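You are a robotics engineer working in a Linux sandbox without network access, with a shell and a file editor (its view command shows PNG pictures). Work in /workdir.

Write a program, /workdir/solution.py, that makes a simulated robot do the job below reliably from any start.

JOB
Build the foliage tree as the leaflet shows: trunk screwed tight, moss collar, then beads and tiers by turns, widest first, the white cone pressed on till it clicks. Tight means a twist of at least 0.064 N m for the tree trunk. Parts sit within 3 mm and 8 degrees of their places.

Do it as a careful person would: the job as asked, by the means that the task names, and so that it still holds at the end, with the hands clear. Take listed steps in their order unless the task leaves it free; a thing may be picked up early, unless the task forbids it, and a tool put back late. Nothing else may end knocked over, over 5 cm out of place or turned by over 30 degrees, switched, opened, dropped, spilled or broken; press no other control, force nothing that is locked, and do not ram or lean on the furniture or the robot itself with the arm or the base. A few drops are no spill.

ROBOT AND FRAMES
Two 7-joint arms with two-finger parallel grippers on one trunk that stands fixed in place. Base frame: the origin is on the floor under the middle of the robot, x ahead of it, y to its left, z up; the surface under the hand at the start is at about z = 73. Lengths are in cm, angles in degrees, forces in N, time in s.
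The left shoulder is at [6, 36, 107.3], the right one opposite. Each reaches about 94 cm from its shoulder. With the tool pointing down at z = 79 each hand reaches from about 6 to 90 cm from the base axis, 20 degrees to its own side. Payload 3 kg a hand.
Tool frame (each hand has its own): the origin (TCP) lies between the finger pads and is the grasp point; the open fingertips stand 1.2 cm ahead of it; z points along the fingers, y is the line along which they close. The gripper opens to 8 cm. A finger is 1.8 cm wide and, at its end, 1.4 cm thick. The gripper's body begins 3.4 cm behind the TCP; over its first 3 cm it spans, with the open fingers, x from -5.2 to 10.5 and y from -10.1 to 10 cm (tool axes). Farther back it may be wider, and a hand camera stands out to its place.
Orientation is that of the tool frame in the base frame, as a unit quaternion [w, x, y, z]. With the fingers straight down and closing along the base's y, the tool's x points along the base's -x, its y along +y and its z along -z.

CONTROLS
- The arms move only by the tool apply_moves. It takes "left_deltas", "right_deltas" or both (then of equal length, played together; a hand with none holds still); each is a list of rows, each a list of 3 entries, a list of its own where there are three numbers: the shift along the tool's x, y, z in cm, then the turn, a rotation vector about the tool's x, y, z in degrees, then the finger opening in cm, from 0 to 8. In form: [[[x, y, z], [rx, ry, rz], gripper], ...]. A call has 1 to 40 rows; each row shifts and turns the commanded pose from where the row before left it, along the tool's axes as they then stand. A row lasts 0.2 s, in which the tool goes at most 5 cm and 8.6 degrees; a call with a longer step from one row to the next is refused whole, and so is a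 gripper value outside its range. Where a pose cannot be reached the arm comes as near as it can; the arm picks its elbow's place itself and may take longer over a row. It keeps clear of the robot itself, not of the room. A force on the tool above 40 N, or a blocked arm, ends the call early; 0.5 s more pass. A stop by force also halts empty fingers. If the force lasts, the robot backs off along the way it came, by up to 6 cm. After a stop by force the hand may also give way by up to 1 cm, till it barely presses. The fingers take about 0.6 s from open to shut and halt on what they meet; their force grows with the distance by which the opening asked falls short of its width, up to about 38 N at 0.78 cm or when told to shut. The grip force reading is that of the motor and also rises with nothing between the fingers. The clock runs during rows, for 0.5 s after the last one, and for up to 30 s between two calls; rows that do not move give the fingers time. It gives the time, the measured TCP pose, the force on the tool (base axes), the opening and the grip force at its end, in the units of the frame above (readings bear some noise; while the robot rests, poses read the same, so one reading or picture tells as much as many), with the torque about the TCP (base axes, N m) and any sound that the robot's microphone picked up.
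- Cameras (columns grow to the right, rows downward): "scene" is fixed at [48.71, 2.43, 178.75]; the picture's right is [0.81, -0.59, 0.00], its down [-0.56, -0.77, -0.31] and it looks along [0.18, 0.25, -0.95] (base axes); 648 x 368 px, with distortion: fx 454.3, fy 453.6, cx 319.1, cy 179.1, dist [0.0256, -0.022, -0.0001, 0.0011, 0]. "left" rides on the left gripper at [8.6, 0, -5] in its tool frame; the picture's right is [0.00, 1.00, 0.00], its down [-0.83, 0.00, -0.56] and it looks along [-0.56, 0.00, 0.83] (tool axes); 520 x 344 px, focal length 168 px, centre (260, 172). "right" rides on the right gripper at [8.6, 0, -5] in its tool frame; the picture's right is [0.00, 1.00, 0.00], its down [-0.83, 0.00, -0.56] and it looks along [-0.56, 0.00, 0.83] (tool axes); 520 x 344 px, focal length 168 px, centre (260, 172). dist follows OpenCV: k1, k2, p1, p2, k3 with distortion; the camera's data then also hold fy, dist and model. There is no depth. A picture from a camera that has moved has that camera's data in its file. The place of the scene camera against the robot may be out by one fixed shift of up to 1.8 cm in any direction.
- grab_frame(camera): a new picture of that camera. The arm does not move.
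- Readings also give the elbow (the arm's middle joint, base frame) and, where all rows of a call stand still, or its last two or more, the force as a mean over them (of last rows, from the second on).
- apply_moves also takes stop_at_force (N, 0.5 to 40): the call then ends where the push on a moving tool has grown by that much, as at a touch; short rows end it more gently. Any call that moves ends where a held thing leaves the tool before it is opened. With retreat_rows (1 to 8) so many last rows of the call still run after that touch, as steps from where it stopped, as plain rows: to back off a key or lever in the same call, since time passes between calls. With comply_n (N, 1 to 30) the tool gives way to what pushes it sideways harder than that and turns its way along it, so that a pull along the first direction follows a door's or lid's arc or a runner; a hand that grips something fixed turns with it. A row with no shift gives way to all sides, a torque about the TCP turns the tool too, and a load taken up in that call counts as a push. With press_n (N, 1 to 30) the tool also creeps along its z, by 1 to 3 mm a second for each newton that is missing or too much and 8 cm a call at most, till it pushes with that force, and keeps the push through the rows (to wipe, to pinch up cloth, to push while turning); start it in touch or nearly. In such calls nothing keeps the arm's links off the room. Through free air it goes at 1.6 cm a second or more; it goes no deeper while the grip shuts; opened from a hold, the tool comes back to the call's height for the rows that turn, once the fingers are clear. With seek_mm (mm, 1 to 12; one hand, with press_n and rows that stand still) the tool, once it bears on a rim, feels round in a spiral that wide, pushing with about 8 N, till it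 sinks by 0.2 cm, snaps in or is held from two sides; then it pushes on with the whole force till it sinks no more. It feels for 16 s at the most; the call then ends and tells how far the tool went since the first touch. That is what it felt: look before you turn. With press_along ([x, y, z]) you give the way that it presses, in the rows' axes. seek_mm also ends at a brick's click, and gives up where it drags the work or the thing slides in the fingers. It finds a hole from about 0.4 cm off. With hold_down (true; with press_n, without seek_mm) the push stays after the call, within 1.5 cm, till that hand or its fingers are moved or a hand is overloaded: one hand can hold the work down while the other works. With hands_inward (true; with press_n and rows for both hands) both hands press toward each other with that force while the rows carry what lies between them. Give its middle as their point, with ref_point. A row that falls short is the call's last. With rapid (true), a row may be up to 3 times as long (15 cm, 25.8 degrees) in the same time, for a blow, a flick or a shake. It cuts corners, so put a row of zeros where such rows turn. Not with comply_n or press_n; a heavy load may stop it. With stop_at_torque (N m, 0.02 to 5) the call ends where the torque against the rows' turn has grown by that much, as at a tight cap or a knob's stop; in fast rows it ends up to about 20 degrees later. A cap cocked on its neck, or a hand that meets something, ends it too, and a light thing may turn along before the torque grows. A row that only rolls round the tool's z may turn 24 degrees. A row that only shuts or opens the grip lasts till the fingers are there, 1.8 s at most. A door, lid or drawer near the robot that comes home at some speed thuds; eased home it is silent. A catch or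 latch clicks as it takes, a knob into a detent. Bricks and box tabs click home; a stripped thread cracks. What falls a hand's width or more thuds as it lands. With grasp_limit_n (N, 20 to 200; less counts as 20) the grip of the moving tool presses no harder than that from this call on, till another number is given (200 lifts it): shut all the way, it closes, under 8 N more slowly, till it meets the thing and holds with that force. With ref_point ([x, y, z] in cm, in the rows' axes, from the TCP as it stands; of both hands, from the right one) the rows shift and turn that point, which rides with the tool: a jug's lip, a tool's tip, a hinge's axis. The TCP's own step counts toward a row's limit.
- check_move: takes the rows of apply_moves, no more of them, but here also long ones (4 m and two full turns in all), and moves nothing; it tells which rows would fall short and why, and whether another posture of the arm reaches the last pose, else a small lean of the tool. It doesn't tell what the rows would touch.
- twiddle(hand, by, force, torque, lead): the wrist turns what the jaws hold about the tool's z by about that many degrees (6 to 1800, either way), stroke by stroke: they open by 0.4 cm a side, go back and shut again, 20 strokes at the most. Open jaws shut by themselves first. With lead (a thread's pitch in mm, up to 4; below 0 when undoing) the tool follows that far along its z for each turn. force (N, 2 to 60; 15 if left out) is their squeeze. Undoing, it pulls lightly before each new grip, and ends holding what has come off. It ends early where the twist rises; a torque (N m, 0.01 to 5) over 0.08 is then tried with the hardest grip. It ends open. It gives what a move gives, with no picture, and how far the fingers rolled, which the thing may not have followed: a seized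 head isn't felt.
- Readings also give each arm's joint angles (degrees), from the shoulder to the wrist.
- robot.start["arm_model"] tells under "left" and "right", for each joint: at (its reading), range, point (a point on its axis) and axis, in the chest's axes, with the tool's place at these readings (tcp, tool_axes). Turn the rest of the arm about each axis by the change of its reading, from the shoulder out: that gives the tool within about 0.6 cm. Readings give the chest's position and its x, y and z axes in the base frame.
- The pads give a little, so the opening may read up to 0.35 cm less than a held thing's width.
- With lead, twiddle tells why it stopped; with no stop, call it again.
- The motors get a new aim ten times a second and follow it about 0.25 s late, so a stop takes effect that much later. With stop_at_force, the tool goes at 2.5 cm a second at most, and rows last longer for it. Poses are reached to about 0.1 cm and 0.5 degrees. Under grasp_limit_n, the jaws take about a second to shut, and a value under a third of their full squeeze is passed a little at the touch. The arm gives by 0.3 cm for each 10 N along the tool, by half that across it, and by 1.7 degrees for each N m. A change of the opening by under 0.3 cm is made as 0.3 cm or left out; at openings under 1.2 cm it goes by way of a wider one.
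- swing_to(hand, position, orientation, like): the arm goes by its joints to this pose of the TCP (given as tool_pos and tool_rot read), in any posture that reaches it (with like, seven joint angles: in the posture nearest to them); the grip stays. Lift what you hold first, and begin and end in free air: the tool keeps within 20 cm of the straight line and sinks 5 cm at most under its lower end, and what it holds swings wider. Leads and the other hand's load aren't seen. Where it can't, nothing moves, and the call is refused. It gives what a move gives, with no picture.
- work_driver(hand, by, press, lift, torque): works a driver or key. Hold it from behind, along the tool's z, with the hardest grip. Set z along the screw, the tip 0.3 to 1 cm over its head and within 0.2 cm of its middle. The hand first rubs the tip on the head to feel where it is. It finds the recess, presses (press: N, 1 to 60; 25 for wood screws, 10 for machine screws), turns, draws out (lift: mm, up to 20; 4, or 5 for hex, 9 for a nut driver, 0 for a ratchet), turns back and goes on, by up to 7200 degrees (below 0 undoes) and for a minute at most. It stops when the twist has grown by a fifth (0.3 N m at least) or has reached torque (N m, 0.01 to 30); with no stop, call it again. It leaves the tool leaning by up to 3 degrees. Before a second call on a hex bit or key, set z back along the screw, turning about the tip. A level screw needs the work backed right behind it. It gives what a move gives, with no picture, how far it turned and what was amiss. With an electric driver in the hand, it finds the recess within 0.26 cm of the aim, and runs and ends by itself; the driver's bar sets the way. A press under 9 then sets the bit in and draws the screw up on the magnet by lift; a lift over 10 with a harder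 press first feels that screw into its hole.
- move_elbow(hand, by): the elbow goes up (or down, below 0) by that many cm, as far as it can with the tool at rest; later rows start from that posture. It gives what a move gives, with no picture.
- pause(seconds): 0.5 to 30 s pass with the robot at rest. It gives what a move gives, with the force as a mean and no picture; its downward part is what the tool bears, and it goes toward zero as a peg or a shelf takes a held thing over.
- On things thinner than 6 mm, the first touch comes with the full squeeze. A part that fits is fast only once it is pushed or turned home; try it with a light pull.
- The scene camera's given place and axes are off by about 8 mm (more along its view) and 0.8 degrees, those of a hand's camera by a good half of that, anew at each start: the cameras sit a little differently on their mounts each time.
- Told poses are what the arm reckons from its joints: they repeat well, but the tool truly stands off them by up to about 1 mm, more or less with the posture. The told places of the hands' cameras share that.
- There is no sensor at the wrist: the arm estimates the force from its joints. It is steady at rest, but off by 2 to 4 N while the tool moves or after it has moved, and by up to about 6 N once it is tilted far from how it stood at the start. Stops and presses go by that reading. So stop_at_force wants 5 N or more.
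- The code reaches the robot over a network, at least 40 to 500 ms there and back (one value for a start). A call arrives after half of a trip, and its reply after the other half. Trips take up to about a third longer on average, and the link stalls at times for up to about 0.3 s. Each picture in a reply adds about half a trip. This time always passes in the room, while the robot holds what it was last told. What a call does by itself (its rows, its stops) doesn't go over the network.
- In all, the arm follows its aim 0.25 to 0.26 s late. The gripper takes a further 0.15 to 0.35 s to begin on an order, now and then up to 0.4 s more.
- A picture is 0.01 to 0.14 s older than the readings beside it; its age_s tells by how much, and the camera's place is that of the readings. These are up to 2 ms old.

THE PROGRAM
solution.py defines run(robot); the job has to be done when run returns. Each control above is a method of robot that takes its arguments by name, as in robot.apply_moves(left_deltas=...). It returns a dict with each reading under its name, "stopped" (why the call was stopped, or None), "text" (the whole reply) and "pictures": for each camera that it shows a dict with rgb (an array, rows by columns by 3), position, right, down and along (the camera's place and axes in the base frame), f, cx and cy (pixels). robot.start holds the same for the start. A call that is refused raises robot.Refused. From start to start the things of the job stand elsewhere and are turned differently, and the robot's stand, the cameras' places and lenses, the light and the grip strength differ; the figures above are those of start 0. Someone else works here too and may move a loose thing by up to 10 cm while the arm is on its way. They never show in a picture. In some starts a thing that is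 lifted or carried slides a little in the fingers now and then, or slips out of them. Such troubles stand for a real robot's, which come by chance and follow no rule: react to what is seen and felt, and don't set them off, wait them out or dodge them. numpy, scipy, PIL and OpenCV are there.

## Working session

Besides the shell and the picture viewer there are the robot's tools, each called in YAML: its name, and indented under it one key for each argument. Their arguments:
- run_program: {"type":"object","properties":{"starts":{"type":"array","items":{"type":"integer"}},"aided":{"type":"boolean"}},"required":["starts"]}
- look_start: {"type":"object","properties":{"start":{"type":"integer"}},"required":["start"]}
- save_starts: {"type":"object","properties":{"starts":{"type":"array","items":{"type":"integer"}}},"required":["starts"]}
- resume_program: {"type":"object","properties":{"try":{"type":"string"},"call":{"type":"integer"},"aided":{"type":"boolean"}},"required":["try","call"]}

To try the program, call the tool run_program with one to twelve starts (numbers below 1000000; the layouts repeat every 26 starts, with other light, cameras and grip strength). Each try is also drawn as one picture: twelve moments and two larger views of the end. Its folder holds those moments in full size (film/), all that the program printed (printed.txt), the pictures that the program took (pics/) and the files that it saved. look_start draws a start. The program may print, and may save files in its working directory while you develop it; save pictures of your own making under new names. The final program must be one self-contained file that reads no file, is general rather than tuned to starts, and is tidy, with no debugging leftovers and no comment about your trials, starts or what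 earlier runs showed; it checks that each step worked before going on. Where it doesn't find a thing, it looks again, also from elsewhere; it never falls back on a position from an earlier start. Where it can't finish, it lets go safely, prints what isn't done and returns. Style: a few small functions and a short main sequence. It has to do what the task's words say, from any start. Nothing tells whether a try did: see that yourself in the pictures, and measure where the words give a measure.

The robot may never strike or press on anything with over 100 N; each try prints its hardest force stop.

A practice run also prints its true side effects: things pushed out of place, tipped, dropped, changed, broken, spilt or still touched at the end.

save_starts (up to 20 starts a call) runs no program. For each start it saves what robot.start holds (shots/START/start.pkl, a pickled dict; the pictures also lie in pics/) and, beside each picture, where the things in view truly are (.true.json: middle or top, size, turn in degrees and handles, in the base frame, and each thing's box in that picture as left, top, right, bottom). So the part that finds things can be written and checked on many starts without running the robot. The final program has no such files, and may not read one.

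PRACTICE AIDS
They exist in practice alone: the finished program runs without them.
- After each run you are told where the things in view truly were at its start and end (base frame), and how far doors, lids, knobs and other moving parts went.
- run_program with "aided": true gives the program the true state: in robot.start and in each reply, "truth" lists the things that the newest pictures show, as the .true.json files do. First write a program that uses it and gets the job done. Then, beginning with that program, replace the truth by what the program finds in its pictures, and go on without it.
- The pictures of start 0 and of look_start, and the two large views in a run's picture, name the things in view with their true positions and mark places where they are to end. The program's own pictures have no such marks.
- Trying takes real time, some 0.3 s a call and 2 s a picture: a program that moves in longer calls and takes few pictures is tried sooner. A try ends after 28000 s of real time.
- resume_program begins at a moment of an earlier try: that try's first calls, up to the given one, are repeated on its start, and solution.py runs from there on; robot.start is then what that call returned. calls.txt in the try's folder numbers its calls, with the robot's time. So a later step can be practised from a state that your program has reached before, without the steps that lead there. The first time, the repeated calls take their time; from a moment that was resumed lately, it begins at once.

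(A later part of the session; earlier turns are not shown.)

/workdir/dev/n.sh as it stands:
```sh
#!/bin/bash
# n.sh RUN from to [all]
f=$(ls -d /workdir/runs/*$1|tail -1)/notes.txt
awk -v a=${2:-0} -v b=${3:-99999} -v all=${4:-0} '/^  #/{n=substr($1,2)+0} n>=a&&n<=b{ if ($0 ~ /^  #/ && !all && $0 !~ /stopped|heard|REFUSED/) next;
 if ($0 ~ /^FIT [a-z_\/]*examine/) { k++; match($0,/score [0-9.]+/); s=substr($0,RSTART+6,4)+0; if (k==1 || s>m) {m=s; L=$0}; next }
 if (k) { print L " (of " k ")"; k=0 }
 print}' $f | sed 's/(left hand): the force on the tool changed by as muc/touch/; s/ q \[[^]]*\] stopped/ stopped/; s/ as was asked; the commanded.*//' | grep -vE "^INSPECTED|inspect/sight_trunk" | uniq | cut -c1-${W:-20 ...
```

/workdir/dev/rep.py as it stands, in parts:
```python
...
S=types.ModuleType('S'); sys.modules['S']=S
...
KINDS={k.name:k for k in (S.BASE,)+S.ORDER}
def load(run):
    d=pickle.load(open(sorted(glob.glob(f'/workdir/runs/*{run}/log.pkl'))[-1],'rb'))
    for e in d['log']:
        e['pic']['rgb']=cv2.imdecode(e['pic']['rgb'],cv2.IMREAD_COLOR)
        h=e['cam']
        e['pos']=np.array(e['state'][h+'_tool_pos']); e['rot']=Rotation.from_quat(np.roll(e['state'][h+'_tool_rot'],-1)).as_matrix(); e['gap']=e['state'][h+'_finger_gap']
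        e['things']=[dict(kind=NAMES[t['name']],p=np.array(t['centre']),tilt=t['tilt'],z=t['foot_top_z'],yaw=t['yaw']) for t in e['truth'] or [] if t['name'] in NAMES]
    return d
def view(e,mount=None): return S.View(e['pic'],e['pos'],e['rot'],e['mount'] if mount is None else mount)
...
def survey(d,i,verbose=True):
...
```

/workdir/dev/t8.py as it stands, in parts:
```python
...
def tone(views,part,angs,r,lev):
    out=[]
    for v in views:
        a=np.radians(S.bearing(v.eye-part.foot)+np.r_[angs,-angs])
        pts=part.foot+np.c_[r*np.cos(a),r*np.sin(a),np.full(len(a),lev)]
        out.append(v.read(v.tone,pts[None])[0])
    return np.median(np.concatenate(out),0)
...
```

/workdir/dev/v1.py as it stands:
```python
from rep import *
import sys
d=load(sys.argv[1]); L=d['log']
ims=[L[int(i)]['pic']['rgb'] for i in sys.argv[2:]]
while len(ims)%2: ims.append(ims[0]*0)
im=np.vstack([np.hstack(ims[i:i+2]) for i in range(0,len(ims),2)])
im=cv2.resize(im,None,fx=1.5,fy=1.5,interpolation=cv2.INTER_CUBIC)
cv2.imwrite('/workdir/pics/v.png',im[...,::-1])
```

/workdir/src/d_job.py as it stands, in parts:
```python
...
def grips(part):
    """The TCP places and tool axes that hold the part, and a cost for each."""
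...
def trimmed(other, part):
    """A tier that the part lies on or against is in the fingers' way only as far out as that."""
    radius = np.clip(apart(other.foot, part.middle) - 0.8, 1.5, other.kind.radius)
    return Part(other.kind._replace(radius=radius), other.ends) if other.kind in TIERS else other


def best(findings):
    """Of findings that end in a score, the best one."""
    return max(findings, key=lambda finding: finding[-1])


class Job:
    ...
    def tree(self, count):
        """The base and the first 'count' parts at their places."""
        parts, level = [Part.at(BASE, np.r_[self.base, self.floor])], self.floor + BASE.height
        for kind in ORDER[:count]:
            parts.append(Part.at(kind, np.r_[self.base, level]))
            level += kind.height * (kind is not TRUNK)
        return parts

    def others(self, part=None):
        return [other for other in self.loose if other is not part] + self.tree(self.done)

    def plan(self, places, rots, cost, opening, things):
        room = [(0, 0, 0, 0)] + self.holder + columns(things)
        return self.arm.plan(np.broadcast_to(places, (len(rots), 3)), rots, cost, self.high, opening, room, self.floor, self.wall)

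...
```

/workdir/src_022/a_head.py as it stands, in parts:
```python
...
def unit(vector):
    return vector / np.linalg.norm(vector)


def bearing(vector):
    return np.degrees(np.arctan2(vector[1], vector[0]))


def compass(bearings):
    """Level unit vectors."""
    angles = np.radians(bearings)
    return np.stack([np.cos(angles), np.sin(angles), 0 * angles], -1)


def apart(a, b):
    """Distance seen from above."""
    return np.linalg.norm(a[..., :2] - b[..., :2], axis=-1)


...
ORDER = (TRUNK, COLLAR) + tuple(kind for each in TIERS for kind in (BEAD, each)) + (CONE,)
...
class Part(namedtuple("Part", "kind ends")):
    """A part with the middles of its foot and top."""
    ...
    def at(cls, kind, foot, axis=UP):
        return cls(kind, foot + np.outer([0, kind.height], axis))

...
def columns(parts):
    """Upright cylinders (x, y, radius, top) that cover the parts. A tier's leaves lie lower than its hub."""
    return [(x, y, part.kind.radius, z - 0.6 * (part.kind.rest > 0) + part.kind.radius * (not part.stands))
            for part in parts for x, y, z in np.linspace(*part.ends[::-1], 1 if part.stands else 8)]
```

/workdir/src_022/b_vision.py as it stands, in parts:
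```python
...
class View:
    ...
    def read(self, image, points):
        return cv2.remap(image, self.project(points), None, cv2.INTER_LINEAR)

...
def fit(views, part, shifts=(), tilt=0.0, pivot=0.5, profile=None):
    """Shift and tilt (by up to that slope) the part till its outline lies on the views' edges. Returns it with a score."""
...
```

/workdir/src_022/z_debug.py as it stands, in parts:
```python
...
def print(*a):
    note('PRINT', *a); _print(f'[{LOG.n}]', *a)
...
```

```bash
cd /workdir/dev; W=190 ./n.sh 023_start251 385 720 | grep -vE "^SWING|^SURVEY"; echo =====;  W=190 ./n.sh 023_start243 395 540 | grep -vE "^SWING"
```

```text
FIT examine bead pic73 score 0.63 foot [70.24  8.97 74.18] moved [-0.21 -0.01  0.  ] axis [0. 0. 1.] err [ 0.04 -0.03] top 0.08 tilt 0 (of 1)
EXAMINED bead [70.24  8.97 74.18] [0. 0. 1.] err [ 0.04 -0.03] top 0.08 tilt 0
FIT fetch/take bead pic74 score 0.67 foot [70.25  8.98 74.18] moved [0.01 0.   0.  ] axis [0. 0. 1.] err [ 0.05 -0.02] top 0.08 tilt 0
PRINT Setback: the bead finds no footing
FIT examine bead pic81 score 0.63 foot [70.21  8.99 74.18] moved [ 0. -0.  0.] axis [0. 0. 1.] err [ 0.01 -0.01] top 0.08 tilt 0 (of 1)
EXAMINED bead [70.21  8.99 74.18] [0. 0. 1.] err [ 0.01 -0.01] top 0.08 tilt 0
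FIT fetch/take bead pic82 score 0.68 foot [70.22  8.95 74.18] moved [ 0.02 -0.04  0.  ] axis [0. 0. 1.] err [ 0.02 -0.05] top 0.08 tilt 0
  #485 1109s apply tch/mount_part/touch_off [68.82, 27.81, 94.94] gap 2.35 F [-0.6, -0.9, 0.7] stopped in row 14 touch
TOUCHED bead slid -0.14 [68.86 27.78 93.97]
  #492 1118s apply fetch/mount_part/lower [68.56, 26.75, 94.95] gap 2.35 F [0.3, -2.0, -1.1] stopped in row 7 touchh
  #495 1122s apply fetch/mount_part/lower [68.7, 26.77, 94.95] gap 2.35 F [0.4, -1.5, 0.3] stopped in row 4 touchh
  #498 1126s apply fetch/mount_part/lower [68.65, 26.84, 94.95] gap 2.35 F [-1.7, -1.8, -0.1] stopped in row 5 touchh
  #503 1132s apply fetch/mount_part/lower [68.53, 26.78, 94.96] gap 2.35 F [-1.7, -1.7, 2.2] stopped in row 5 touchh
  #506 1136s apply fetch/mount_part/lower [68.4, 26.78, 94.95] gap 2.35 F [-1.1, -2.6, 1.7] stopped in row 4 touchh
  #509 1140s apply fetch/mount_part/lower [68.45, 26.56, 94.94] gap 2.35 F [-1.6, -0.6, -0.3] stopped in row 5 touchh
  #512 1143s apply fetch/mount_part/lower [68.63, 26.58, 94.96] gap 2.35 F [-0.3, -1.0, 2.0] stopped in row 4 touchh
  #517 1150s apply fetch/mount_part/lower [68.91, 26.68, 94.94] gap 2.35 F [0.2, -0.7, -1.7] stopped in row 6 touchh
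  #520 1154s apply fetch/mount_part/lower [68.81, 26.93, 94.94] gap 2.35 F [-1.9, -2.0, 0.3] stopped in row 5 touchh
  #525 1160s apply fetch/mount_part/lower [68.66, 26.99, 94.94] gap 2.35 F [1.4, -0.6, -0.7] stopped in row 5 touchh
  #528 1164s apply fetch/mount_part/lower [68.4, 27.04, 94.96] gap 2.35 F [-1.6, -2.1, 2.1] stopped in row 5 touchh
  #531 1167s apply fetch/mount_part/lower [68.27, 26.85, 94.96] gap 2.35 F [0.9, -1.2, 1.1] stopped in row 5 touchh
  #536 1174s apply fetch/mount_part/lower [68.3, 26.64, 94.95] gap 2.35 F [1.3, -1.0, 0.4] stopped in row 5 touchh
  #539 1177s apply fetch/mount_part/lower [68.41, 26.44, 94.94] gap 2.35 F [-1.0, 0.0, 3.2] stopped in row 4 touchh
  #544 1183s apply fetch/mount_part/lower [68.63, 26.39, 94.95] gap 2.35 F [-1.5, -0.7, 1.2] stopped in row 5 touchh
  #547 1187s apply fetch/mount_part/lower [68.83, 26.54, 94.95] gap 2.35 F [0.1, -0.9, -0.4] stopped in row 5 touchh
PRINT Setback: the bead does not go on
FIT examine bead pic89 score 0.63 foot [70.21  8.94 74.18] moved [ 0.01 -0.05  0.  ] axis [0. 0. 1.] err [0.01 0.04] top 0.08 tilt 0 (of 1)
EXAMINED bead [70.21  8.94 74.18] [0. 0. 1.] err [0.01 0.04] top 0.08 tilt 0
FIT fetch/take bead pic90 score 0.67 foot [70.19  8.9  74.18] moved [-0.02 -0.04  0.  ] axis [0. 0. 1.] err [-0.01  0.  ] top 0.08 tilt 0
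  #617 1336s apply tch/mount_part/touch_off [67.97, 28.53, 94.94] gap 2.32 F [-3.0, -1.9, 1.4] stopped in row 14 touch
TOUCHED bead slid -0.12 [67.93 28.6  93.92]
LOWERED bead [67.69 27.51 89.35] goal [67.62 27.55 89.28]
FIT examine wide tier pic97 score 0.78 foot [83.74 -3.46 74.48] moved [ 0.03 -0.69  0.  ] axis [0. 0. 1.] err [0.04 0.04] top 0.08 tilt 0 (of 1)
EXAMINED wide tier [83.74 -3.46 74.48] [0. 0. 1.] err [0.04 0.04] top 0.08 tilt 0
FIT fetch/take wide tier pic98 score 0.77 foot [83.65 -3.42 74.48] moved [-0.08  0.03  0.  ] axis [0. 0. 1.] err [-0.05  0.08] top 0.08 tilt 0
  #665 1435s apply tch/mount_part/touch_off [68.45, 26.68, 95.69] gap 2.49 F [0.1, -2.7, -1.1] stopped in row 14 touch
TOUCHED wide tier slid -0.02 [68.43 26.76 93.91]
LOWERED wide tier [67.64 27.49 88.71] goal [67.64 27.56 88.68]
FIT examine bead pic105 score 0.67 foot [65.26  4.49 74.18] moved [0.05 0.01 0.  ] axis [0. 0. 1.] err [ 0.06 -0.01] top 0.08 tilt 0 (of 1)
EXAMINED bead [65.26  4.49 74.18] [0. 0. 1.] err [ 0.06 -0.01] top 0.08 tilt 0
FIT fetch/take bead pic106 score 0.66 foot [65.28  4.47 74.18] moved [ 0.02 -0.02  0.  ] axis [0. 0. 1.] err [ 0.08 -0.03] top 0.08 tilt 0
  #713 1532s apply tch/mount_part/touch_off [67.85, 28.67, 94.98] gap 2.35 F [-0.3, -1.8, 1.8] stopped in row 13 touch
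TOUCHED bead slid -0.08 [67.84 28.65 93.96]
LOWERED bead [67.68 27.52 89.34] goal [67.61 27.56 89.28]
=====
FIT survey/find_trunk trunk pic74 score 0.59 foot [67.67 15.84 74.11] moved [-0.16  0.21  0.  ] axis [0. 0. 1.] err [-0.03 -0.16] top 0.11 tilt 0
SURVEY done=0 pic74 base(67.8,27.6):0.86 trunk(67.8,15.6):0.60 widest ti(82.3,57.4):0.53 wide tier(83.6,-2.9):0.64 middle ti(81.6,11.6):0.47 narrow ti(79.3,42.6):0.51 narrowest(69.3,49.9):0.
FIT examine trunk pic76 score 0.72 foot [67.65 15.99 74.11] moved [-0.02  0.15  0.  ] axis [0. 0. 1.] err [-0.05 -0.01] top 0.11 tilt 0 (of 1)
EXAMINED trunk [67.65 15.99 74.11] [0. 0. 1.] err [-0.05 -0.01] top 0.11 tilt 0
FIT fetch/take trunk pic77 score 0.72 foot [67.63 16.02 74.11] moved [-0.02  0.03  0.  ] axis [0. 0. 1.] err [-0.07  0.02] top 0.11 tilt 0
  #413 1013s apply fetch/stand_trunk/carry [67.61, 16.03, 98.41] gap 0.0 F [-2.6, -0.1, 0.0] stopped in row 4 (left hand): the held thing left the tool; the comman
PRINT Setback: stopped in row 4 (left hand): the held thing left the tool; the commanded pose is now the measured one
FIT survey/find_trunk trunk pic80 score 0.54 foot [67.62 13.21 74.11] moved [-0.21 -0.42  0.  ] axis [0. 0. 1.] err [-0.08 -0.99] top -1.59 tilt 15
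FIT survey/find_trunk trunk pic80 score 0.48 foot [66.65  2.87 76.15] moved [-0.68 -0.41  0.04] axis [0.08 0.98 0.18] err [-0.41 -3.87] top -12.07 tilt 15
SURVEY done=0 pic80 base(67.8,27.6):0.86 trunk(67.8,13.6):0.59 trunk(64.3,8.6):0.12 trunk(65.6,8.4):0.17 trunk(68.1,9.1):0.18 trunk(67.1,9.1):0.14 trunk(71.1,18.1):0.13 trunk(65.8,10.1):0.15
FIT examine trunk pic82 score 0.51 foot [67.45 13.23 74.11] moved [-0.17  0.02  0.  ] axis [0. 0. 1.] err [-0.25 -0.97] top -1.59 tilt 15 (of 1)
EXAMINED trunk [67.45 13.23 74.11] [0. 0. 1.] err [-0.25 -0.97] top -1.59 tilt 15
FIT fetch/take trunk pic83 score 0.55 foot [67.98 13.4  74.11] moved [0.53 0.17 0.  ] axis [0. 0. 1.] err [ 0.28 -0.8 ] top -1.59 tilt 15
PRINT Setback: the trunk finds no footing
  #456 1098s apply recover/set_down [68.19, 13.34, 88.99] gap 1.56 F [-1.9, 0.7, -0.4] stopped in row 14 touch
FIT survey/find_trunk trunk pic86 score 0.37 foot [67.45 11.17 74.11] moved [ 0.12 -1.22  0.  ] axis [0. 0. 1.] err [-2.35  7.07] top 13.31 tilt 90
FIT survey/find_trunk trunk pic86 score 0.55 foot [72.51 -3.73 74.13] moved [ 0.08 -0.97 -1.98] axis [-0.33  0.94  0.08] err [ 0.2  -0.68] top -0.62 tilt 90
SURVEY done=0 pic86 base(67.8,27.6):0.85 trunk(67.3,12.4):0.38 trunk(65.3,8.6):0.11 trunk(65.6,8.4):0.13 trunk(68.1,9.1):0.14 trunk(69.8,10.4):0.12 trunk(66.8,-4.9):0.13 trunk(70.3,0.1):0.14
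FIT examine trunk pic88 score 0.59 foot [67.56 10.72 75.42] moved [0.06 0.16 0.04] axis [ 0.3  -0.95 -0.11] err [ 0.01 -0.58] top -0.58 tilt 90 (of 3)
EXAMINED trunk [67.56 10.72 75.42] [ 0.3  -0.95 -0.11] err [ 0.01 -0.58] top -0.58 tilt 90
FIT fetch/relocate/take trunk pic89 score 0.37 foot [67.41 11.3  75.42] moved [-0.15  0.58  0.  ] axis [ 0.3  -0.95 -0.11] err [-0.13 -0.01] top -0.58 tilt 90
PRINT Setback: the trunk has gone from its place
FIT survey/find_trunk trunk pic92 score 0.31 foot [70.35  1.78 74.11] moved [-0.23  0.89  0.  ] axis [0. 0. 1.] err [ 0.55 -2.32] top 13.31 tilt 90
FIT survey/find_trunk trunk pic92 score 0.60 foot [72.23 -2.78 74.48] moved [-0.45 -0.27 -1.63] axis [-0.33  0.94  0.04] err [-0.11  0.28] top -0.91 tilt 90
SURVEY done=0 pic92 base(67.8,27.6):0.86 trunk(70.6,0.9):0.26 trunk(65.1,9.4):0.11 trunk(65.6,8.6):0.15 trunk(67.8,9.1):0.15 trunk(69.8,10.6):0.13 trunk(67.1,-4.4):0.12 trunk(70.3,0.1):0.15 
FIT examine trunk pic94 score 0.62 foot [67.43 10.93 75.41] moved [ 0.28 -0.61  0.33] axis [ 0.31 -0.95 -0.08] err [ 0.02 -0.36] top -0.59 tilt 90 (of 3)
EXAMINED trunk [67.43 10.93 75.41] [ 0.31 -0.95 -0.08] err [ 0.02 -0.36] top -0.59 tilt 90
FIT fetch/relocate/take trunk pic95 score 0.47 foot [67.5  10.59 75.41] moved [ 0.07 -0.34  0.  ] axis [ 0.31 -0.95 -0.08] err [ 0.09 -0.7 ] top -0.59 tilt 90
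  #509 1218s apply fetch/relocate/take [71.52, -1.53, 75.32] gap 3.23 F [-2.6, 0.1, 0.9] stopped in row 4 touchh
  #515 1237s apply fetch/relocate/set_down [86.47, 23.24, 87.54] gap 1.48 F [-1.7, -1.6, -0.1] stopped in row 18 touch
FIT survey/find_trunk trunk pic98 score 0.84 foot [87.   22.06 74.11] moved [-0.08 -0.33  0.  ] axis [0. 0. 1.] err [-0.    0.06] top 0.11 tilt 0
SURVEY done=0 pic98 base(67.8,27.6):0.86 trunk(87.1,22.4):0.65 widest ti(82.6,57.6):0.52 wide tier(83.3,-2.6):0.65 middle ti(81.6,11.9):0.49 narrow ti(79.6,42.4):0.51 narrowest(69.3,49.9):0.
FIT examine trunk pic100 score 0.59 foot [86.97 21.96 74.11] moved [-0.03 -0.09  0.  ] axis [0. 0. 1.] err [-0.03 -0.04] top 0.11 tilt 0 (of 1)
EXAMINED trunk [86.97 21.96 74.11] [0. 0. 1.] err [-0.03 -0.04] top 0.11 tilt 0
FIT fetch/take trunk pic101 score 0.63 foot [86.95 21.94 74.11] moved [-0.02 -0.03  0.  ] axis [0. 0. 1.] err [-0.05 -0.06] top 0.11 tilt 0
```

```bash
cd /workdir/runs; grep -E "sight_trunk|^INSPECTED|^SURVEY|PRINT" 023_start251/notes.txt | cut -c1-150 | sed -n 8,42p; echo; for r in 022_* 023_*; do echo -n "$r "; grep -E "^FIT .*sight_trunk" $r/notes.txt | sed -E 's/.*score ([0-9.]+).*err \[ *([-0-9.]+) +([-0-9.]+) *\].*/\1 \2 \3/' | awk 'NF==3{e=sqrt($2*$2+$3*$3); if(e>0.3) printf "[%s %.2f] ",$1,e; else if(m==""||$1<m) m=$1} END{print "min ok", m}'; done
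```

```text
FIT inspect/sight_trunk trunk pic44 score 0.83 foot [67.63 27.58 78.18] moved [0.08 0.02 0.  ] axis [0. 0. 1.] err [-0.07  0.08] top 0.08 tilt 0
INSPECTED done 1 base [67.63 27.58]
SURVEY done=1 pic47 base(68.0,27.7):0.88 widest ti(82.7,57.5):0.54 wide tier(83.5,-2.8):0.64 middle ti(81.7,12.0):0.51 narrow ti(79.5,42.5):0.50 narro
FIT inspect/sight_trunk trunk pic52 score 0.83 foot [67.62 27.58 78.18] moved [-0.01 -0.    0.  ] axis [0. 0. 1.] err [-0.08  0.08] top 0.08 tilt 0
INSPECTED done 2 base [67.62 27.58]
SURVEY done=2 pic55 base(68.0,27.7):0.84 widest ti(82.5,57.5):0.52 wide tier(83.7,-2.5):0.64 middle ti(81.7,11.7):0.47 narrow ti(79.5,42.5):0.50 narro
FIT inspect/sight_trunk trunk pic60 score 0.82 foot [67.64 27.58 78.18] moved [0.02 0.   0.  ] axis [0. 0. 1.] err [-0.06  0.08] top 0.08 tilt 0
INSPECTED done 3 base [67.64 27.58]
SURVEY done=3 pic63 base(68.0,27.7):0.82 widest ti(82.5,57.5):0.53 wide tier(83.7,-2.8):0.64 middle ti(81.7,11.7):0.49 narrow ti(79.5,42.5):0.50 narro
FIT inspect/sight_trunk trunk pic68 score 0.81 foot [67.63 27.58 78.18] moved [-0.01 -0.    0.  ] axis [0. 0. 1.] err [0.03 0.08] top 0.08 tilt 0
INSPECTED done 4 base [67.63 27.58]
SURVEY done=4 pic71 widest ti(67.7,26.0):0.50 wide tier(83.7,-2.8):0.64 middle ti(81.5,12.0):0.50 narrow ti(79.5,42.5):0.51 narrowest(69.5,50.0):0.59 
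PRINT Setback: the bead finds no footing
FIT inspect/sight_trunk trunk pic76 score 0.55 foot [68.61 26.72 78.18] moved [0.91 0.73 0.  ] axis [0. 0. 1.] err [ 0.91 -0.78] top 0.08 tilt 0
INSPECTED done 4 base [68.61 26.72]
SURVEY done=4 pic79 widest ti(67.7,26.2):0.50 wide tier(83.7,-2.8):0.62 middle ti(81.7,11.7):0.49 narrow ti(79.5,42.5):0.49 narrowest(69.7,50.0):0.63 
PRINT Setback: the bead does not go on
FIT inspect/sight_trunk trunk pic84 score 0.83 foot [67.62 27.55 78.18] moved [-1.    0.83  0.  ] axis [0. 0. 1.] err [-0.08  0.05] top 0.08 tilt 0
INSPECTED done 4 base [67.62 27.55]
SURVEY done=4 pic87 widest ti(67.5,27.5):0.52 wide tier(83.2,-3.0):0.62 middle ti(81.5,11.7):0.53 narrow ti(79.5,42.5):0.50 narrowest(69.5,50.0):0.64 
FIT inspect/sight_trunk trunk pic92 score 0.81 foot [67.64 27.56 78.18] moved [0.02 0.01 0.  ] axis [0. 0. 1.] err [-0.06  0.06] top 0.08 tilt 0
INSPECTED done 5 base [67.64 27.56]
SURVEY done=5 pic95 widest ti(68.0,27.7):0.49 wide tier(83.7,-2.8):0.63 middle ti(81.7,11.7):0.51 narrow ti(79.5,42.5):0.50 narrowest(69.5,50.0):0.63 
FIT inspect/sight_trunk trunk pic100 score 0.91 foot [67.61 27.56 78.18] moved [-0.03  0.01  0.  ] axis [0. 0. 1.] err [-0.09  0.06] top 0.08 tilt 0
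INSPECTED done 6 base [67.61 27.56]
SURVEY done=6 pic103 widest ti(67.7,27.2):0.65 middle ti(81.7,12.0):0.48 narrow ti(79.5,42.5):0.49 narrowest(69.2,50.0):0.63 bead(70.0,-2.8):0.85 bead
FIT inspect/sight_trunk trunk pic108 score 0.91 foot [67.62 27.58 78.18] moved [0.02 0.01 0.  ] axis [0. 0. 1.] err [-0.08  0.08] top 0.08 tilt 0
INSPECTED done 7 base [67.62 27.58]
SURVEY done=7 pic111 widest ti(68.0,27.5):0.64 middle ti(81.5,11.7):0.50 narrow ti(79.5,42.5):0.50 narrowest(69.5,50.0):0.59 bead(70.0,-2.8):0.86 bead
FIT inspect/sight_trunk trunk pic116 score 0.87 foot [67.65 27.57 78.18] moved [ 0.03 -0.    0.  ] axis [0. 0. 1.] err [-0.05  0.07] top 0.08 tilt 0
INSPECTED done 8 base [67.65 27.57]
SURVEY done=8 pic119 widest ti(68.0,28.2):0.61 narrow ti(79.5,42.5):0.50 narrowest(69.5,50.0):0.63 bead(69.7,-2.8):0.77 bead(72.2,3.2):0.59 white con(
FIT inspect/sight_trunk trunk pic124 score 0.86 foot [67.63 27.56 78.18] moved [-0.02 -0.01  0.  ] axis [0. 0. 1.] err [-0.07  0.06] top 0.08 tilt 0
INSPECTED done 9 base [67.63 27.56]
SURVEY done=9 pic127 widest ti(68.0,27.0):0.60 narrow ti(79.5,42.5):0.50 narrowest(69.5,50.0):0.62 bead(70.0,-2.8):0.77 white con(68.2,59.7):0.59

022_start10 min ok 0.72
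022_start115 min ok 0.73
022_start117 min ok 0.66
022_start2 min ok 0.72
022_start206 min ok 0.72
022_start219 min ok 0.68
022_start226 min ok 0.73
022_start230 [0.54 1.33] min ok 0.67
022_start239 min ok 0.64
022_start3 min ok 0.65
022_start5 min ok 0.73
022_start9 min ok 0.68
023_start240 min ok 0.67
023_start241 min ok 0.66
023_start242 min ok 0.66
023_start243 min ok 0.69
023_start244 min ok 0.74
023_start245 min ok 0.66
023_start246 min ok 0.66
023_start247 min ok 0.66
023_start248 min ok 0.68
023_start249 min ok 0.70
023_start250 min ok 0.69
023_start251 [0.55 1.20] min ok 0.73
```

```bash
cd /workdir/dev; cat > t46.py <<'EOF'
from rep import *
d=load('023_start245'); L=d['log']
i=[i for i,e in enumerate(L) if e['tag'].startswith('survey')][5]
j=survey(d,i,False); j.holder=[(67.7,16,3,77.1)]
rings=[p for p in j.loose if p.kind is not S.TRUNK]
for p in rings:
    if p.kind in (S.BEAD,S.CONE):
        out=[]
        for n in (2,4,6,8,10,12):
            rest=[o for o in rings if o is not p and (o.kind in (S.BEAD,S.CONE) or S.ORDER.index(o.kind)>=n) and not (p.kind is S.CONE)]
            st=j.plan(*S.grips(p),p.kind.width+1.6,[S.trimmed(o,p) for o in rest]+j.tree(n))
            out.append('%.1f'%max(s.room for s in st) if st else '-')
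        print(p.kind.name,p.foot,out)
EOF
python t46.py; python v1.py 023_start242 17 18 19 20; W=200 ./n.sh 023_start242 100 135 | head -20; grep -E "cone" /workdir/runs/023_start242/notes.txt | grep -E "^EXAMINED" | head -5
```

```text
bead [72.2   3.   74.06] ['3.6', '3.6', '5.4', '5.5', '5.5', '5.5']
bead [70.45  9.   74.06] ['3.4', '3.4', '3.4', '3.9', '3.9', '3.9']
bead [79.7  27.5  74.06] ['1.7', '1.7', '1.7', '1.7', '1.7', '1.4']
bead [79.7  21.75 74.06] ['2.3', '0.6', '0.6', '0.6', '0.6', '-']
bead [79.7  33.25 74.06] ['2.5', '1.9', '1.9', '1.9', '1.9', '1.6']
white cone [85.2  30.5  74.06] ['2.3', '0.7', '0.7', '0.7', '0.7', '0.4']
FIT examine white cone pic28 score 0.61 foot [85.46 30.51 74.12] moved [0.49 0.03 0.  ] axis [0. 0. 1.] err [0.06 0.01] top 0.02 tilt 0 (of 1)
EXAMINED white cone [85.46 30.51 74.12] [0. 0. 1.] err [0.06 0.01] top 0.02 tilt 0
SWING relocate/take room 3.5 z [ 0.16  0.07 -0.98] y [ 0.41 -0.91  0.  ] q [   7.   46.   -3.   57.   -3.   68. -150.]
FIT relocate/take white cone pic29 score 0.59 foot [85.41 30.51 74.12] moved [-0.05 -0.    0.  ] axis [0. 0. 1.] err [0.01 0.01] top 0.02 tilt 0
  #116 223s apply relocate/set_down/carry [85.55, 30.48, 103.24] gap 0.0 F [-0.5, -0.8, -0.7] q [6, 46, -1, 57, -4, 68, -150] heard: thud | stopped in row 8 (left hand): the held thing left the tool; 
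PRINT Setback: stopped in row 8 (left hand): the held thing left the tool; the commanded pose is now the measured one
FIT survey/find_trunk trunk pic32 score 0.59 foot [67.68 15.93 74.12] moved [-0.29  0.19  0.  ] axis [0. 0. 1.] err [-0.02 -0.07] top 0.12 tilt 0
SURVEY done=0 pic32 base(67.7,27.5):0.81 trunk(68.0,15.7):0.58 widest ti(82.2,57.0):0.52 wide tier(83.2,-2.8):0.63 middle ti(81.5,11.5):0.50 narrow ti(79.2,42.5):0.44 narrowest(69.5,49.7):0.57 moss co
FIT examine bead pic34 score 0.60 foot [79.73 21.65 74.12] moved [ 0.01 -0.08  0.  ] axis [0. 0. 1.] err [ 0.03 -0.05] top 0.02 tilt 0 (of 1)
EXAMINED bead [79.73 21.65 74.12] [0. 0. 1.] err [ 0.03 -0.05] top 0.02 tilt 0
EXAMINED white cone [85.46 30.51 74.12] [0. 0. 1.] err [0.06 0.01] top 0.02 tilt 0
EXAMINED white cone [93.62 21.78 74.12] [0. 0. 1.] err [ 0.22 -1.42] top 2.82 tilt 95
EXAMINED white cone [93.58 21.75 74.12] [0. 0. 1.] err [ 0.18 -1.45] top 2.82 tilt 95
EXAMINED white cone [93.57 21.78 74.12] [0. 0. 1.] err [ 0.17 -1.42] top 2.82 tilt 95
EXAMINED white cone [93.59 21.62 74.12] [0. 0. 1.] err [ 0.19 -1.58] top 2.82 tilt 95
```

```bash
cd /workdir/dev; grep -E "^EXAMINED white|^FIT examine white" /workdir/runs/023_start242/notes.txt | sed -n 3,6p | cut -c1-180; i=$(grep -E "^FIT examine white" /workdir/runs/023_start242/notes.txt | sed -n 2p | sed -E 's/.*pic([0-9]+).*/\1/'); python v1.py 023_start242 30 $((i-1)) $i 32
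```

```text
FIT examine white cone pic52 score 0.72 foot [93.62 21.78 74.12] moved [1.4  0.05 0.  ] axis [0. 0. 1.] err [ 0.22 -1.42] top 2.82 tilt 95
EXAMINED white cone [93.62 21.78 74.12] [0. 0. 1.] err [ 0.22 -1.42] top 2.82 tilt 95
FIT examine white cone pic57 score 0.71 foot [93.58 21.75 74.12] moved [1.36 0.02 0.  ] axis [0. 0. 1.] err [ 0.18 -1.45] top 2.82 tilt 95
EXAMINED white cone [93.58 21.75 74.12] [0. 0. 1.] err [ 0.18 -1.45] top 2.82 tilt 95
```

View /workdir/pics/v.png

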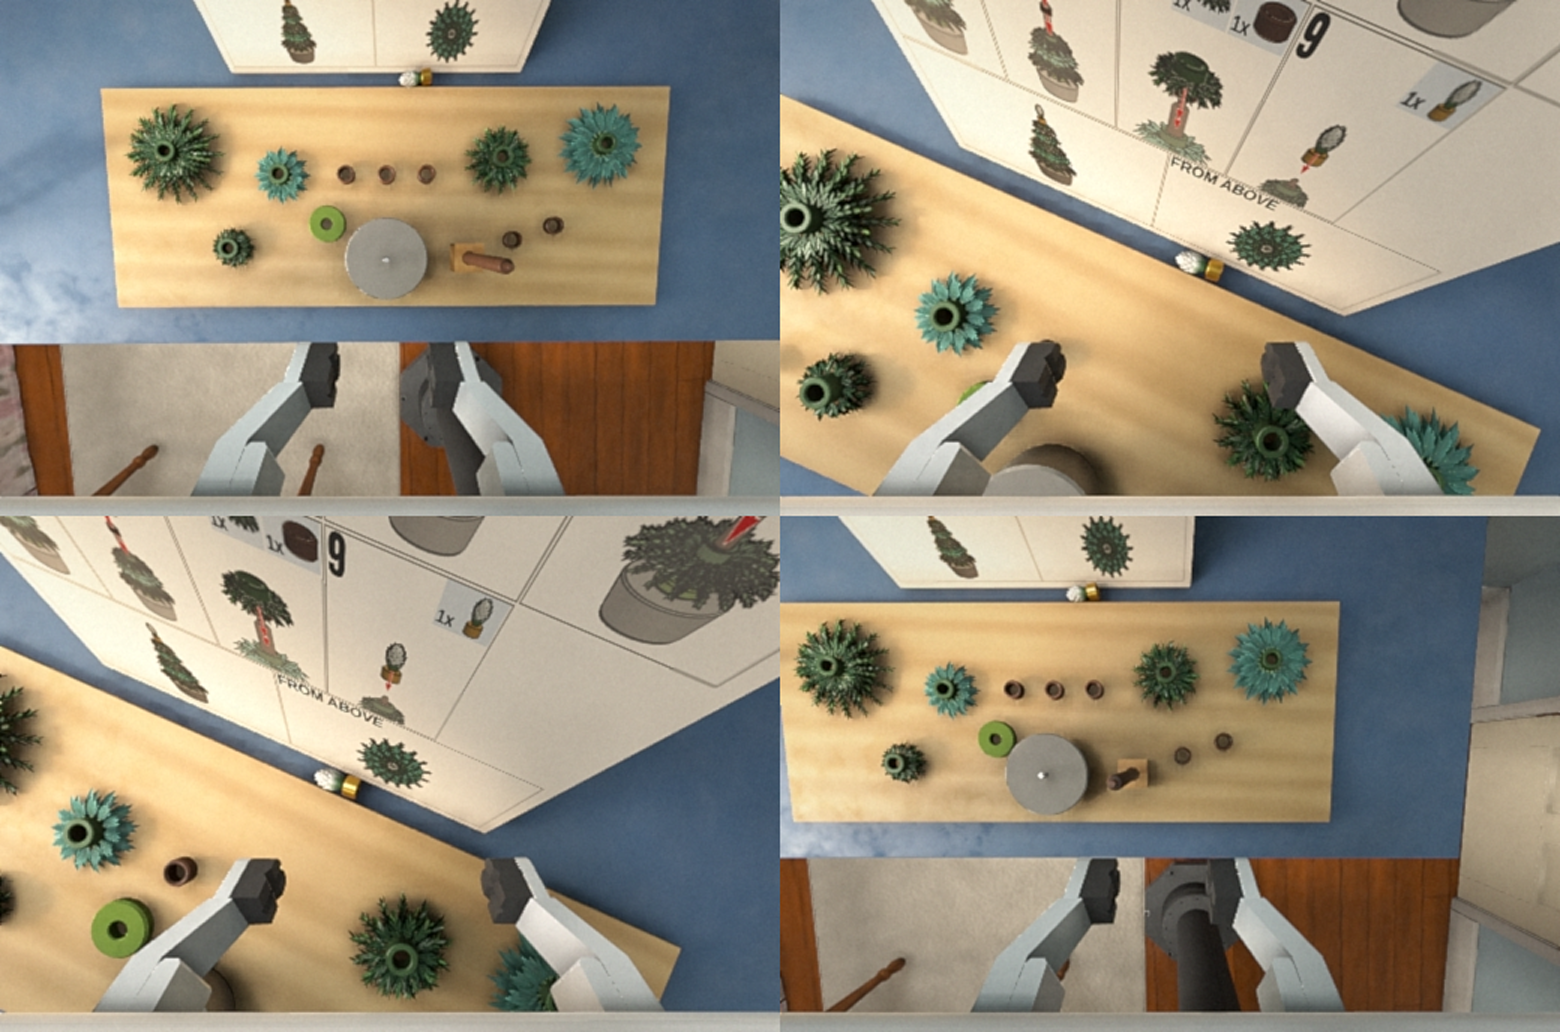

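```bash
cd /workdir/dev; cat > t47.py <<'EOF'
from rep import *
import time,sys
sets=[]
for n in ('023_start249','022_start226','022_start230','018_start115'):
    d=load(n); L=d['log']; seen=set()
    for f in d['fits']:
        if 'examine' in f['tag'] and 'tier' in f['kind'] and f['pic'] not in seen:
            seen.add(f['pic']); i=f['pic']; kind=KINDS[f['kind']]
            t=[t for t in L[i]['things'] if t['kind']==kind.name]
            if not t: continue
            isurvey=max(k for k in range(i) if L[k]['tag'].startswith('survey'))
            if t[0]['tilt']>2 or n.startswith('018') and i in (118,134):
                j=survey(d,isurvey,False); p=S.Part(kind,f['start']); j.loose=[q for q in j.loose if q.kind is not kind]
                sets.append((n,i,[view(e) for e in L[i-1:i+1]],p,t[0],np.array(j.holder+S.columns(j.others()))))
pickle.dump(sets,open('/tmp/tiers.pkl','wb')); print(len(sets))
EOF
python t47.py; cat > t48.py <<'EOF'
from rep import *
import time,sys
sets=pickle.load(open('/tmp/tiers.pkl','rb'))
P0=((1.4, 1.35), (0.86, 1.35), (0.86, 0.4)); P1=((1.5,0.9),(1.47, 1.35), (0.86, 1.35), (0.86, 0.4))
for name,prof,tilt in (('inner',P0,0),('both',P1,0),('both free',P1,0.15)):
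  print(name)
  for n,i,V,p,t,things in sets[:6]+sets[8:20:4]+sets[20:]:
    k=p.kind; near=things[np.argmin(S.apart(things,p.foot)-things[:,2])]; away=S.compass(S.bearing(p.foot[:2]-near[:2]))
    t0=time.time()
    F=[S.fit(V,S.Part.at(k,p.foot+r*S.UP,S.unit(S.UP+away*r/k.radius)),np.diag([1.5,1.5,0.6]),tilt,profile=prof) for r in (0,0.8,1.6,2.4,3.2)]
    f,s=S.best(F)
    print(n[-8:],i,k.name[:7],'%.2f'%s,np.array([x[1] for x in F]),'err',f.foot+0.3*f.axis-t['p'],'tilt %.0f/%d'%(np.degrees(np.arccos(f.axis[2])),t['tilt']),'dir %.0f'%(S.bearing(f.axis)-S.bearing(away)),'%.1fs'%(time.time()-t0))
EOF
python t48.py
```

```text
27
inner
start249 91 widest  0.58 [0.58 0.56 0.53 0.53 0.52] err [ 0.89  0.42 -3.07] tilt 0/22 dir -47 0.1s
start249 99 widest  0.50 [0.47 0.46 0.49 0.5  0.45] err [ 1.16 -0.6  -0.71] tilt 18/22 dir -0 0.1s
start249 106 widest  0.53 [0.5  0.51 0.53 0.51 0.49] err [ 1.69  0.12 -1.29] tilt 12/22 dir 0 0.1s
start249 113 widest  0.59 [0.55 0.57 0.59 0.54 0.5 ] err [ 0.91 -0.05 -0.98] tilt 12/18 dir 0 0.1s
start249 120 widest  0.62 [0.53 0.53 0.59 0.62 0.58] err [-0.04  0.09  0.12] tilt 18/18 dir -0 0.1s
start249 128 widest  0.59 [0.53 0.54 0.54 0.58 0.59] err [-0.16 -0.14  0.41] tilt 23/18 dir 0 0.1s
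start249 149 widest  0.59 [0.5  0.51 0.53 0.59 0.58] err [-0.04  0.04  0.15] tilt 18/18 dir -0 0.1s
start249 178 widest  0.62 [0.55 0.55 0.57 0.62 0.57] err [-0.04  0.08  0.24] tilt 18/18 dir 0 0.1s
start249 209 widest  0.61 [0.54 0.54 0.58 0.61 0.6 ] err [-0.02  0.08  0.16] tilt 18/18 dir -0 0.1s
start226 120 wide ti 0.73 [0.69 0.73 0.73 0.54 0.46] err [ 0.02  0.01 -0.24] tilt 7/8 dir -0 0.1s
start226 128 wide ti 0.75 [0.69 0.75 0.75 0.54 0.52] err [ 0.01  0.18 -0.16] tilt 14/8 dir 0 0.1s
start226 136 wide ti 0.73 [0.7  0.73 0.73 0.56 0.49] err [ 0.08  0.15 -0.09] tilt 14/8 dir 0 0.1s
start226 144 wide ti 0.75 [0.73 0.75 0.75 0.57 0.47] err [ 0.03  0.17 -0.11] tilt 14/8 dir -0 0.1s
start226 152 wide ti 0.75 [0.74 0.75 0.68 0.53 0.53] err [ 0.08  0.06 -0.16] tilt 7/4 dir 0 0.1s
start115 118 narrow  0.65 [0.65 0.65 0.62 0.53 0.52] err [ 0.37 -0.27 -0.08] tilt 11/0 dir 0 0.1s
start115 134 narrow  0.70 [0.67 0.7  0.63 0.62 0.53] err [ 0.74 -1.54  0.54] tilt 11/0 dir -0 0.1s
both
start249 91 widest  0.48 [0.47 0.48 0.47 0.41 0.37] err [ 0.92 -0.01 -1.66] tilt 6/22 dir 0 0.1s
start249 99 widest  0.44 [0.44 0.4  0.38 0.42 0.43] err [ 1.04 -1.64 -3.06] tilt 0/22 dir -53 0.1s
start249 106 widest  0.46 [0.46 0.43 0.46 0.41 0.39] err [ 0.99  0.31 -2.97] tilt 0/22 dir -68 0.1s
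start249 113 widest  0.47 [0.43 0.46 0.47 0.42 0.4 ] err [ 0.84  0.05 -1.02] tilt 12/18 dir 0 0.1s
start249 120 widest  0.47 [0.4  0.45 0.47 0.45 0.38] err [ 0.45  0.05 -0.44] tilt 12/18 dir -0 0.1s
start249 128 widest  0.45 [0.43 0.45 0.45 0.4  0.41] err [ 0.49  0.05 -0.55] tilt 12/18 dir 0 0.1s
start249 149 widest  0.47 [0.47 0.44 0.43 0.42 0.41] err [-2.03 -1.65 -2.17] tilt 0/18 dir -80 0.1s
start249 178 widest  0.46 [0.45 0.46 0.45 0.43 0.45] err [ 0.7   0.12 -0.71] tilt 6/18 dir -0 0.1s
start249 209 widest  0.47 [0.39 0.46 0.47 0.47 0.44] err [ 0.35 -0.01 -0.34] tilt 18/18 dir -0 0.1s
start226 120 wide ti 0.63 [0.59 0.62 0.63 0.46 0.48] err [ 0.05  0.18 -0.1 ] tilt 14/8 dir -0 0.1s
start226 128 wide ti 0.64 [0.6  0.61 0.64 0.44 0.49] err [-0.01  0.21 -0.2 ] tilt 14/8 dir 0 0.1s
start226 136 wide ti 0.63 [0.55 0.61 0.63 0.47 0.49] err [ 0.06  0.14 -0.14] tilt 14/8 dir 0 0.1s
start226 144 wide ti 0.63 [0.59 0.63 0.56 0.46 0.44] err [-0.06  0.05 -0.37] tilt 7/8 dir -0 0.1s
start226 152 wide ti 0.63 [0.62 0.63 0.51 0.43 0.4 ] err [-0.03  0.04 -0.36] tilt 7/4 dir 0 0.1s
start115 118 narrow  0.82 [0.82 0.78 0.54 0.56 0.48] err [ 1.17 -0.81  0.1 ] tilt 0/0 dir -161 0.1s
start115 134 narrow  0.87 [0.87 0.81 0.72 0.57 0.52] err [ 0.51 -1.13  0.3 ] tilt 0/0 dir -133 0.1s
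both free
start249 91 widest  0.46 [0.46 0.46 0.46 0.42 0.38] err [ 0.74  0.47 -2.43] tilt 7/22 dir -216 0.2s
start249 99 widest  0.43 [0.43 0.43 0.38 0.43 0.41] err [ 1.55 -2.86 -1.89] tilt 11/22 dir -23 0.2s
start249 106 widest  0.49 [0.49 0.43 0.46 0.42 0.38] err [ 0.93  0.29 -3.08] tilt 8/22 dir 0 0.2s
start249 113 widest  0.46 [0.43 0.42 0.46 0.39 0.41] err [ 0.8  -0.15 -1.01] tilt 22/18 dir 3 0.2s
start249 120 widest  0.48 [0.37 0.48 0.45 0.47 0.41] err [ 0.39  0.19 -0.79] tilt 11/18 dir -63 0.2s
start249 128 widest  0.48 [0.44 0.45 0.48 0.39 0.41] err [ 0.36  0.07 -0.65] tilt 13/18 dir -30 0.2s
start249 149 widest  0.47 [0.46 0.41 0.47 0.41 0.42] err [ 0.35  0.13 -0.65] tilt 11/18 dir -46 0.2s
start249 178 widest  0.47 [0.47 0.46 0.41 0.42 0.42] err [-1.9  -1.6  -2.09] tilt 3/18 dir -170 0.2s
start249 209 widest  0.47 [0.37 0.47 0.46 0.46 0.41] err [ 0.49  0.03 -0.52] tilt 16/18 dir 2 0.2s
start226 120 wide ti 0.55 [0.55 0.54 0.52 0.44 0.45] err [-0.09 -0.02 -0.45] tilt 4/8 dir 165 0.2s
start226 128 wide ti 0.63 [0.58 0.61 0.63 0.47 0.48] err [ 0.02  0.21 -0.09] tilt 15/8 dir 8 0.2s
start226 136 wide ti 0.63 [0.55 0.62 0.63 0.44 0.48] err [ 0.08  0.1  -0.12] tilt 12/8 dir 4 0.2s
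start226 144 wide ti 0.59 [0.57 0.59 0.58 0.46 0.39] err [ 0.04  0.05 -0.34] tilt 10/8 dir -44 0.2s
start226 152 wide ti 0.61 [0.61 0.61 0.47 0.45 0.39] err [ 0.02  0.02 -0.34] tilt 7/4 dir -22 0.2s
start115 118 narrow  0.81 [0.81 0.8  0.55 0.54 0.46] err [ 1.12 -0.86  0.15] tilt 5/0 dir -119 0.2s
start115 134 narrow  0.88 [0.88 0.84 0.74 0.56 0.52] err [ 0.49 -1.15  0.33] tilt 2/0 dir -158 0.2s
```

```bash
cd /workdir/dev; cat > t49.py <<'EOF'
from rep import *
import time,sys
sets=pickle.load(open('/tmp/tiers.pkl','rb'))
c0=S.contrast
def make(lam):
    def contrast(view,part,tries,gap):
        a=np.linalg.svd([part.axis])[2][1:]; ring=1.17*S.compass(np.arange(0,360,15))[:,:2]@a
        face=view.read(view.tone[...,2],tries[:,1:]-0.05*part.axis+ring)
        return c0(view,part,tries,gap)-lam*np.abs(np.diff(face,axis=1)).mean(1)
    return contrast
for lam,reach in ((0,2.2),(2,2.2),(4,2.2)):
  print(lam,reach); S.contrast=make(lam)
  for n,i,V,p,t,things in sets[:6]+sets[8:20:4]+sets[20::2]:
    k=p.kind; near=things[np.argmin(S.apart(things,p.foot)-things[:,2])]; away=S.compass(S.bearing(p.foot[:2]-near[:2]))
    t0=time.time()
    F=[S.fit(V,S.Part.at(k,p.foot+r*S.UP,S.unit(S.UP+away*r/k.radius)),np.diag([reach,reach,0.4])) for r in (0,0.8,1.6,2.4,3.2,4)]
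    f,s=S.best(F)
    aw=S.compass(S.bearing(t['p'][:2]-near[:2])); ax=S.unit(S.UP+aw*np.tan(np.radians(t['tilt'])))
    tr=S.fit(V,S.Part.at(k,t['p']-0.3*ax,ax),np.diag([.3,.3,.3]))[1]
    print(n[-8:],i,k.name[:7],'%.2f true %.2f'%(s,tr),np.array([x[1] for x in F]),'start',(p.foot-t['p'])[:2],'err',f.foot+0.3*f.axis-t['p'],'tilt %.0f/%d'%(np.degrees(np.arccos(f.axis[2])),t['tilt']))
EOF
python t49.py
```

```text
0 2.2
start249 91 widest  0.56 true 0.52 [0.56 0.53 0.53 0.5  0.5  0.5 ] start [ 0.37 -1.1 ] err [ 0.7   0.32 -2.6 ] tilt 0/22
start249 99 widest  0.53 true 0.49 [0.53 0.52 0.49 0.48 0.5  0.46] start [ 1.02 -1.95] err [ 1.17  0.19 -2.12] tilt 0/22
start249 106 widest  0.53 true 0.50 [0.5  0.5  0.53 0.5  0.47 0.52] start [ 1.62 -1.1 ] err [ 0.11  0.82 -1.24] tilt 12/22
start249 113 widest  0.59 true 0.54 [0.54 0.56 0.59 0.49 0.52 0.48] start [-0.48 -0.7 ] err [ 0.84 -0.07 -0.9 ] tilt 12/18
start249 120 widest  0.62 true 0.62 [0.52 0.53 0.56 0.62 0.51 0.51] start [ 0.02 -0.7 ] err [-0.1   0.08  0.2 ] tilt 18/18
start249 128 widest  0.57 true 0.59 [0.54 0.54 0.53 0.57 0.46 0.49] start [-0.23 -0.7 ] err [0.07 0.06 0.03] tilt 18/18
start249 149 widest  0.57 true 0.59 [0.5  0.51 0.54 0.57 0.48 0.47] start [-0.23 -0.7 ] err [-0.09 -0.02  0.32] tilt 18/18
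start249 178 widest  0.62 true 0.63 [0.55 0.54 0.55 0.62 0.51 0.48] start [-0.28 -0.35] err [0.02 0.1  0.16] tilt 18/18
start249 209 widest  0.61 true 0.61 [0.54 0.55 0.55 0.61 0.53 0.5 ] start [ 0.02 -0.6 ] err [-0.01  0.08  0.15] tilt 18/18
start226 120 wide ti 0.73 true 0.73 [0.63 0.73 0.7  0.52 0.48 0.53] start [-0.29  1.  ] err [ 0.04  0.02 -0.21] tilt 7/8
start226 136 wide ti 0.73 true 0.73 [0.59 0.73 0.7  0.51 0.49 0.53] start [-0.24  0.75] err [ 0.09  0.01 -0.16] tilt 7/8
start226 152 wide ti 0.75 true 0.75 [0.74 0.75 0.57 0.45 0.51 0.49] start [ 0.11 -0.  ] err [ 0.07  0.06 -0.16] tilt 7/4
start115 134 narrow  0.70 true 0.61 [0.68 0.7  0.69 0.59 0.62 0.56] start [-0.31 -0.29] err [ 1.01 -2.02  0.95] tilt 11/0
2 2.2
start249 91 widest  0.41 true 0.37 [0.41 0.37 0.39 0.38 0.37 0.32] start [ 0.37 -1.1 ] err [ 0.75  0.31 -2.63] tilt 0/22
start249 99 widest  0.34 true 0.36 [0.33 0.32 0.32 0.32 0.34 0.28] start [ 1.02 -1.95] err [-0.21 -0.07  0.53] tilt 23/22
start249 106 widest  0.40 true 0.37 [0.26 0.34 0.4  0.36 0.34 0.38] start [ 1.62 -1.1 ] err [ 0.11  0.82 -1.24] tilt 12/22
start249 113 widest  0.47 true 0.38 [0.43 0.44 0.47 0.3  0.32 0.31] start [-0.48 -0.7 ] err [ 0.86 -0.07 -0.89] tilt 12/18
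start249 120 widest  0.54 true 0.55 [0.37 0.32 0.46 0.54 0.44 0.36] start [ 0.02 -0.7 ] err [-0.1   0.08  0.2 ] tilt 18/18
start249 128 widest  0.47 true 0.50 [0.4  0.4  0.44 0.47 0.3  0.36] start [-0.23 -0.7 ] err [0.05 0.05 0.03] tilt 18/18
start249 149 widest  0.48 true 0.49 [0.37 0.37 0.44 0.48 0.29 0.36] start [-0.23 -0.7 ] err [0.11 0.03 0.01] tilt 18/18
start249 178 widest  0.53 true 0.54 [0.39 0.35 0.44 0.53 0.39 0.29] start [-0.28 -0.35] err [0.01 0.09 0.15] tilt 18/18
start249 209 widest  0.52 true 0.53 [0.38 0.38 0.47 0.52 0.37 0.35] start [ 0.02 -0.6 ] err [0.03 0.11 0.08] tilt 18/18
start226 120 wide ti 0.68 true 0.69 [0.59 0.68 0.63 0.33 0.35 0.33] start [-0.29  1.  ] err [ 0.04  0.   -0.19] tilt 7/8
start226 136 wide ti 0.69 true 0.69 [0.57 0.69 0.65 0.35 0.33 0.35] start [-0.24  0.75] err [ 0.08  0.02 -0.14] tilt 7/8
start226 152 wide ti 0.72 true 0.71 [0.7  0.72 0.36 0.33 0.37 0.31] start [ 0.11 -0.  ] err [ 0.07  0.06 -0.16] tilt 7/4
start115 134 narrow  0.60 true 0.50 [0.58 0.6  0.54 0.46 0.46 0.43] start [-0.31 -0.29] err [ 0.76 -1.59  0.72] tilt 11/0
4 2.2
start249 91 widest  0.29 true 0.22 [0.29 0.29 0.24 0.25 0.23 0.21] start [ 0.37 -1.1 ] err [ 1.11  0.93 -2.51] tilt 0/22
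start249 99 widest  0.23 true 0.24 [0.17 0.12 0.16 0.2  0.23 0.08] start [ 1.02 -1.95] err [-0.2  -0.07  0.57] tilt 23/22
start249 106 widest  0.26 true 0.24 [0.08 0.21 0.26 0.22 0.21 0.24] start [ 1.62 -1.1 ] err [ 0.11  0.82 -1.24] tilt 12/22
start249 113 widest  0.36 true 0.23 [0.31 0.33 0.36 0.18 0.15 0.21] start [-0.48 -0.7 ] err [ 0.86 -0.07 -0.89] tilt 12/18
start249 120 widest  0.47 true 0.48 [0.25 0.19 0.38 0.47 0.32 0.2 ] start [ 0.02 -0.7 ] err [-0.09  0.07  0.21] tilt 18/18
start249 128 widest  0.38 true 0.41 [0.27 0.26 0.35 0.38 0.18 0.25] start [-0.23 -0.7 ] err [0.05 0.05 0.03] tilt 18/18
start249 149 widest  0.40 true 0.40 [0.23 0.24 0.35 0.4  0.14 0.26] start [-0.23 -0.7 ] err [ 0.14  0.05 -0.01] tilt 18/18
start249 178 widest  0.45 true 0.46 [0.25 0.18 0.35 0.45 0.15 0.15] start [-0.28 -0.35] err [0.02 0.06 0.17] tilt 18/18
start249 209 widest  0.44 true 0.44 [0.26 0.22 0.39 0.44 0.17 0.25] start [ 0.02 -0.6 ] err [0.06 0.09 0.08] tilt 18/18
start226 120 wide ti 0.64 true 0.64 [0.54 0.64 0.57 0.23 0.22 0.21] start [-0.29  1.  ] err [ 0.04  0.   -0.19] tilt 7/8
start226 136 wide ti 0.64 true 0.65 [0.51 0.64 0.59 0.23 0.17 0.24] start [-0.24  0.75] err [ 0.08  0.02 -0.14] tilt 7/8
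start226 152 wide ti 0.68 true 0.68 [0.67 0.68 0.22 0.27 0.28 0.18] start [ 0.11 -0.  ] err [ 0.07  0.06 -0.16] tilt 7/4
start115 134 narrow  0.56 true 0.39 [0.52 0.56 0.38 0.3  0.26 0.27] start [-0.31 -0.29] err [ 0.73 -1.51  0.52] tilt 11/0
```

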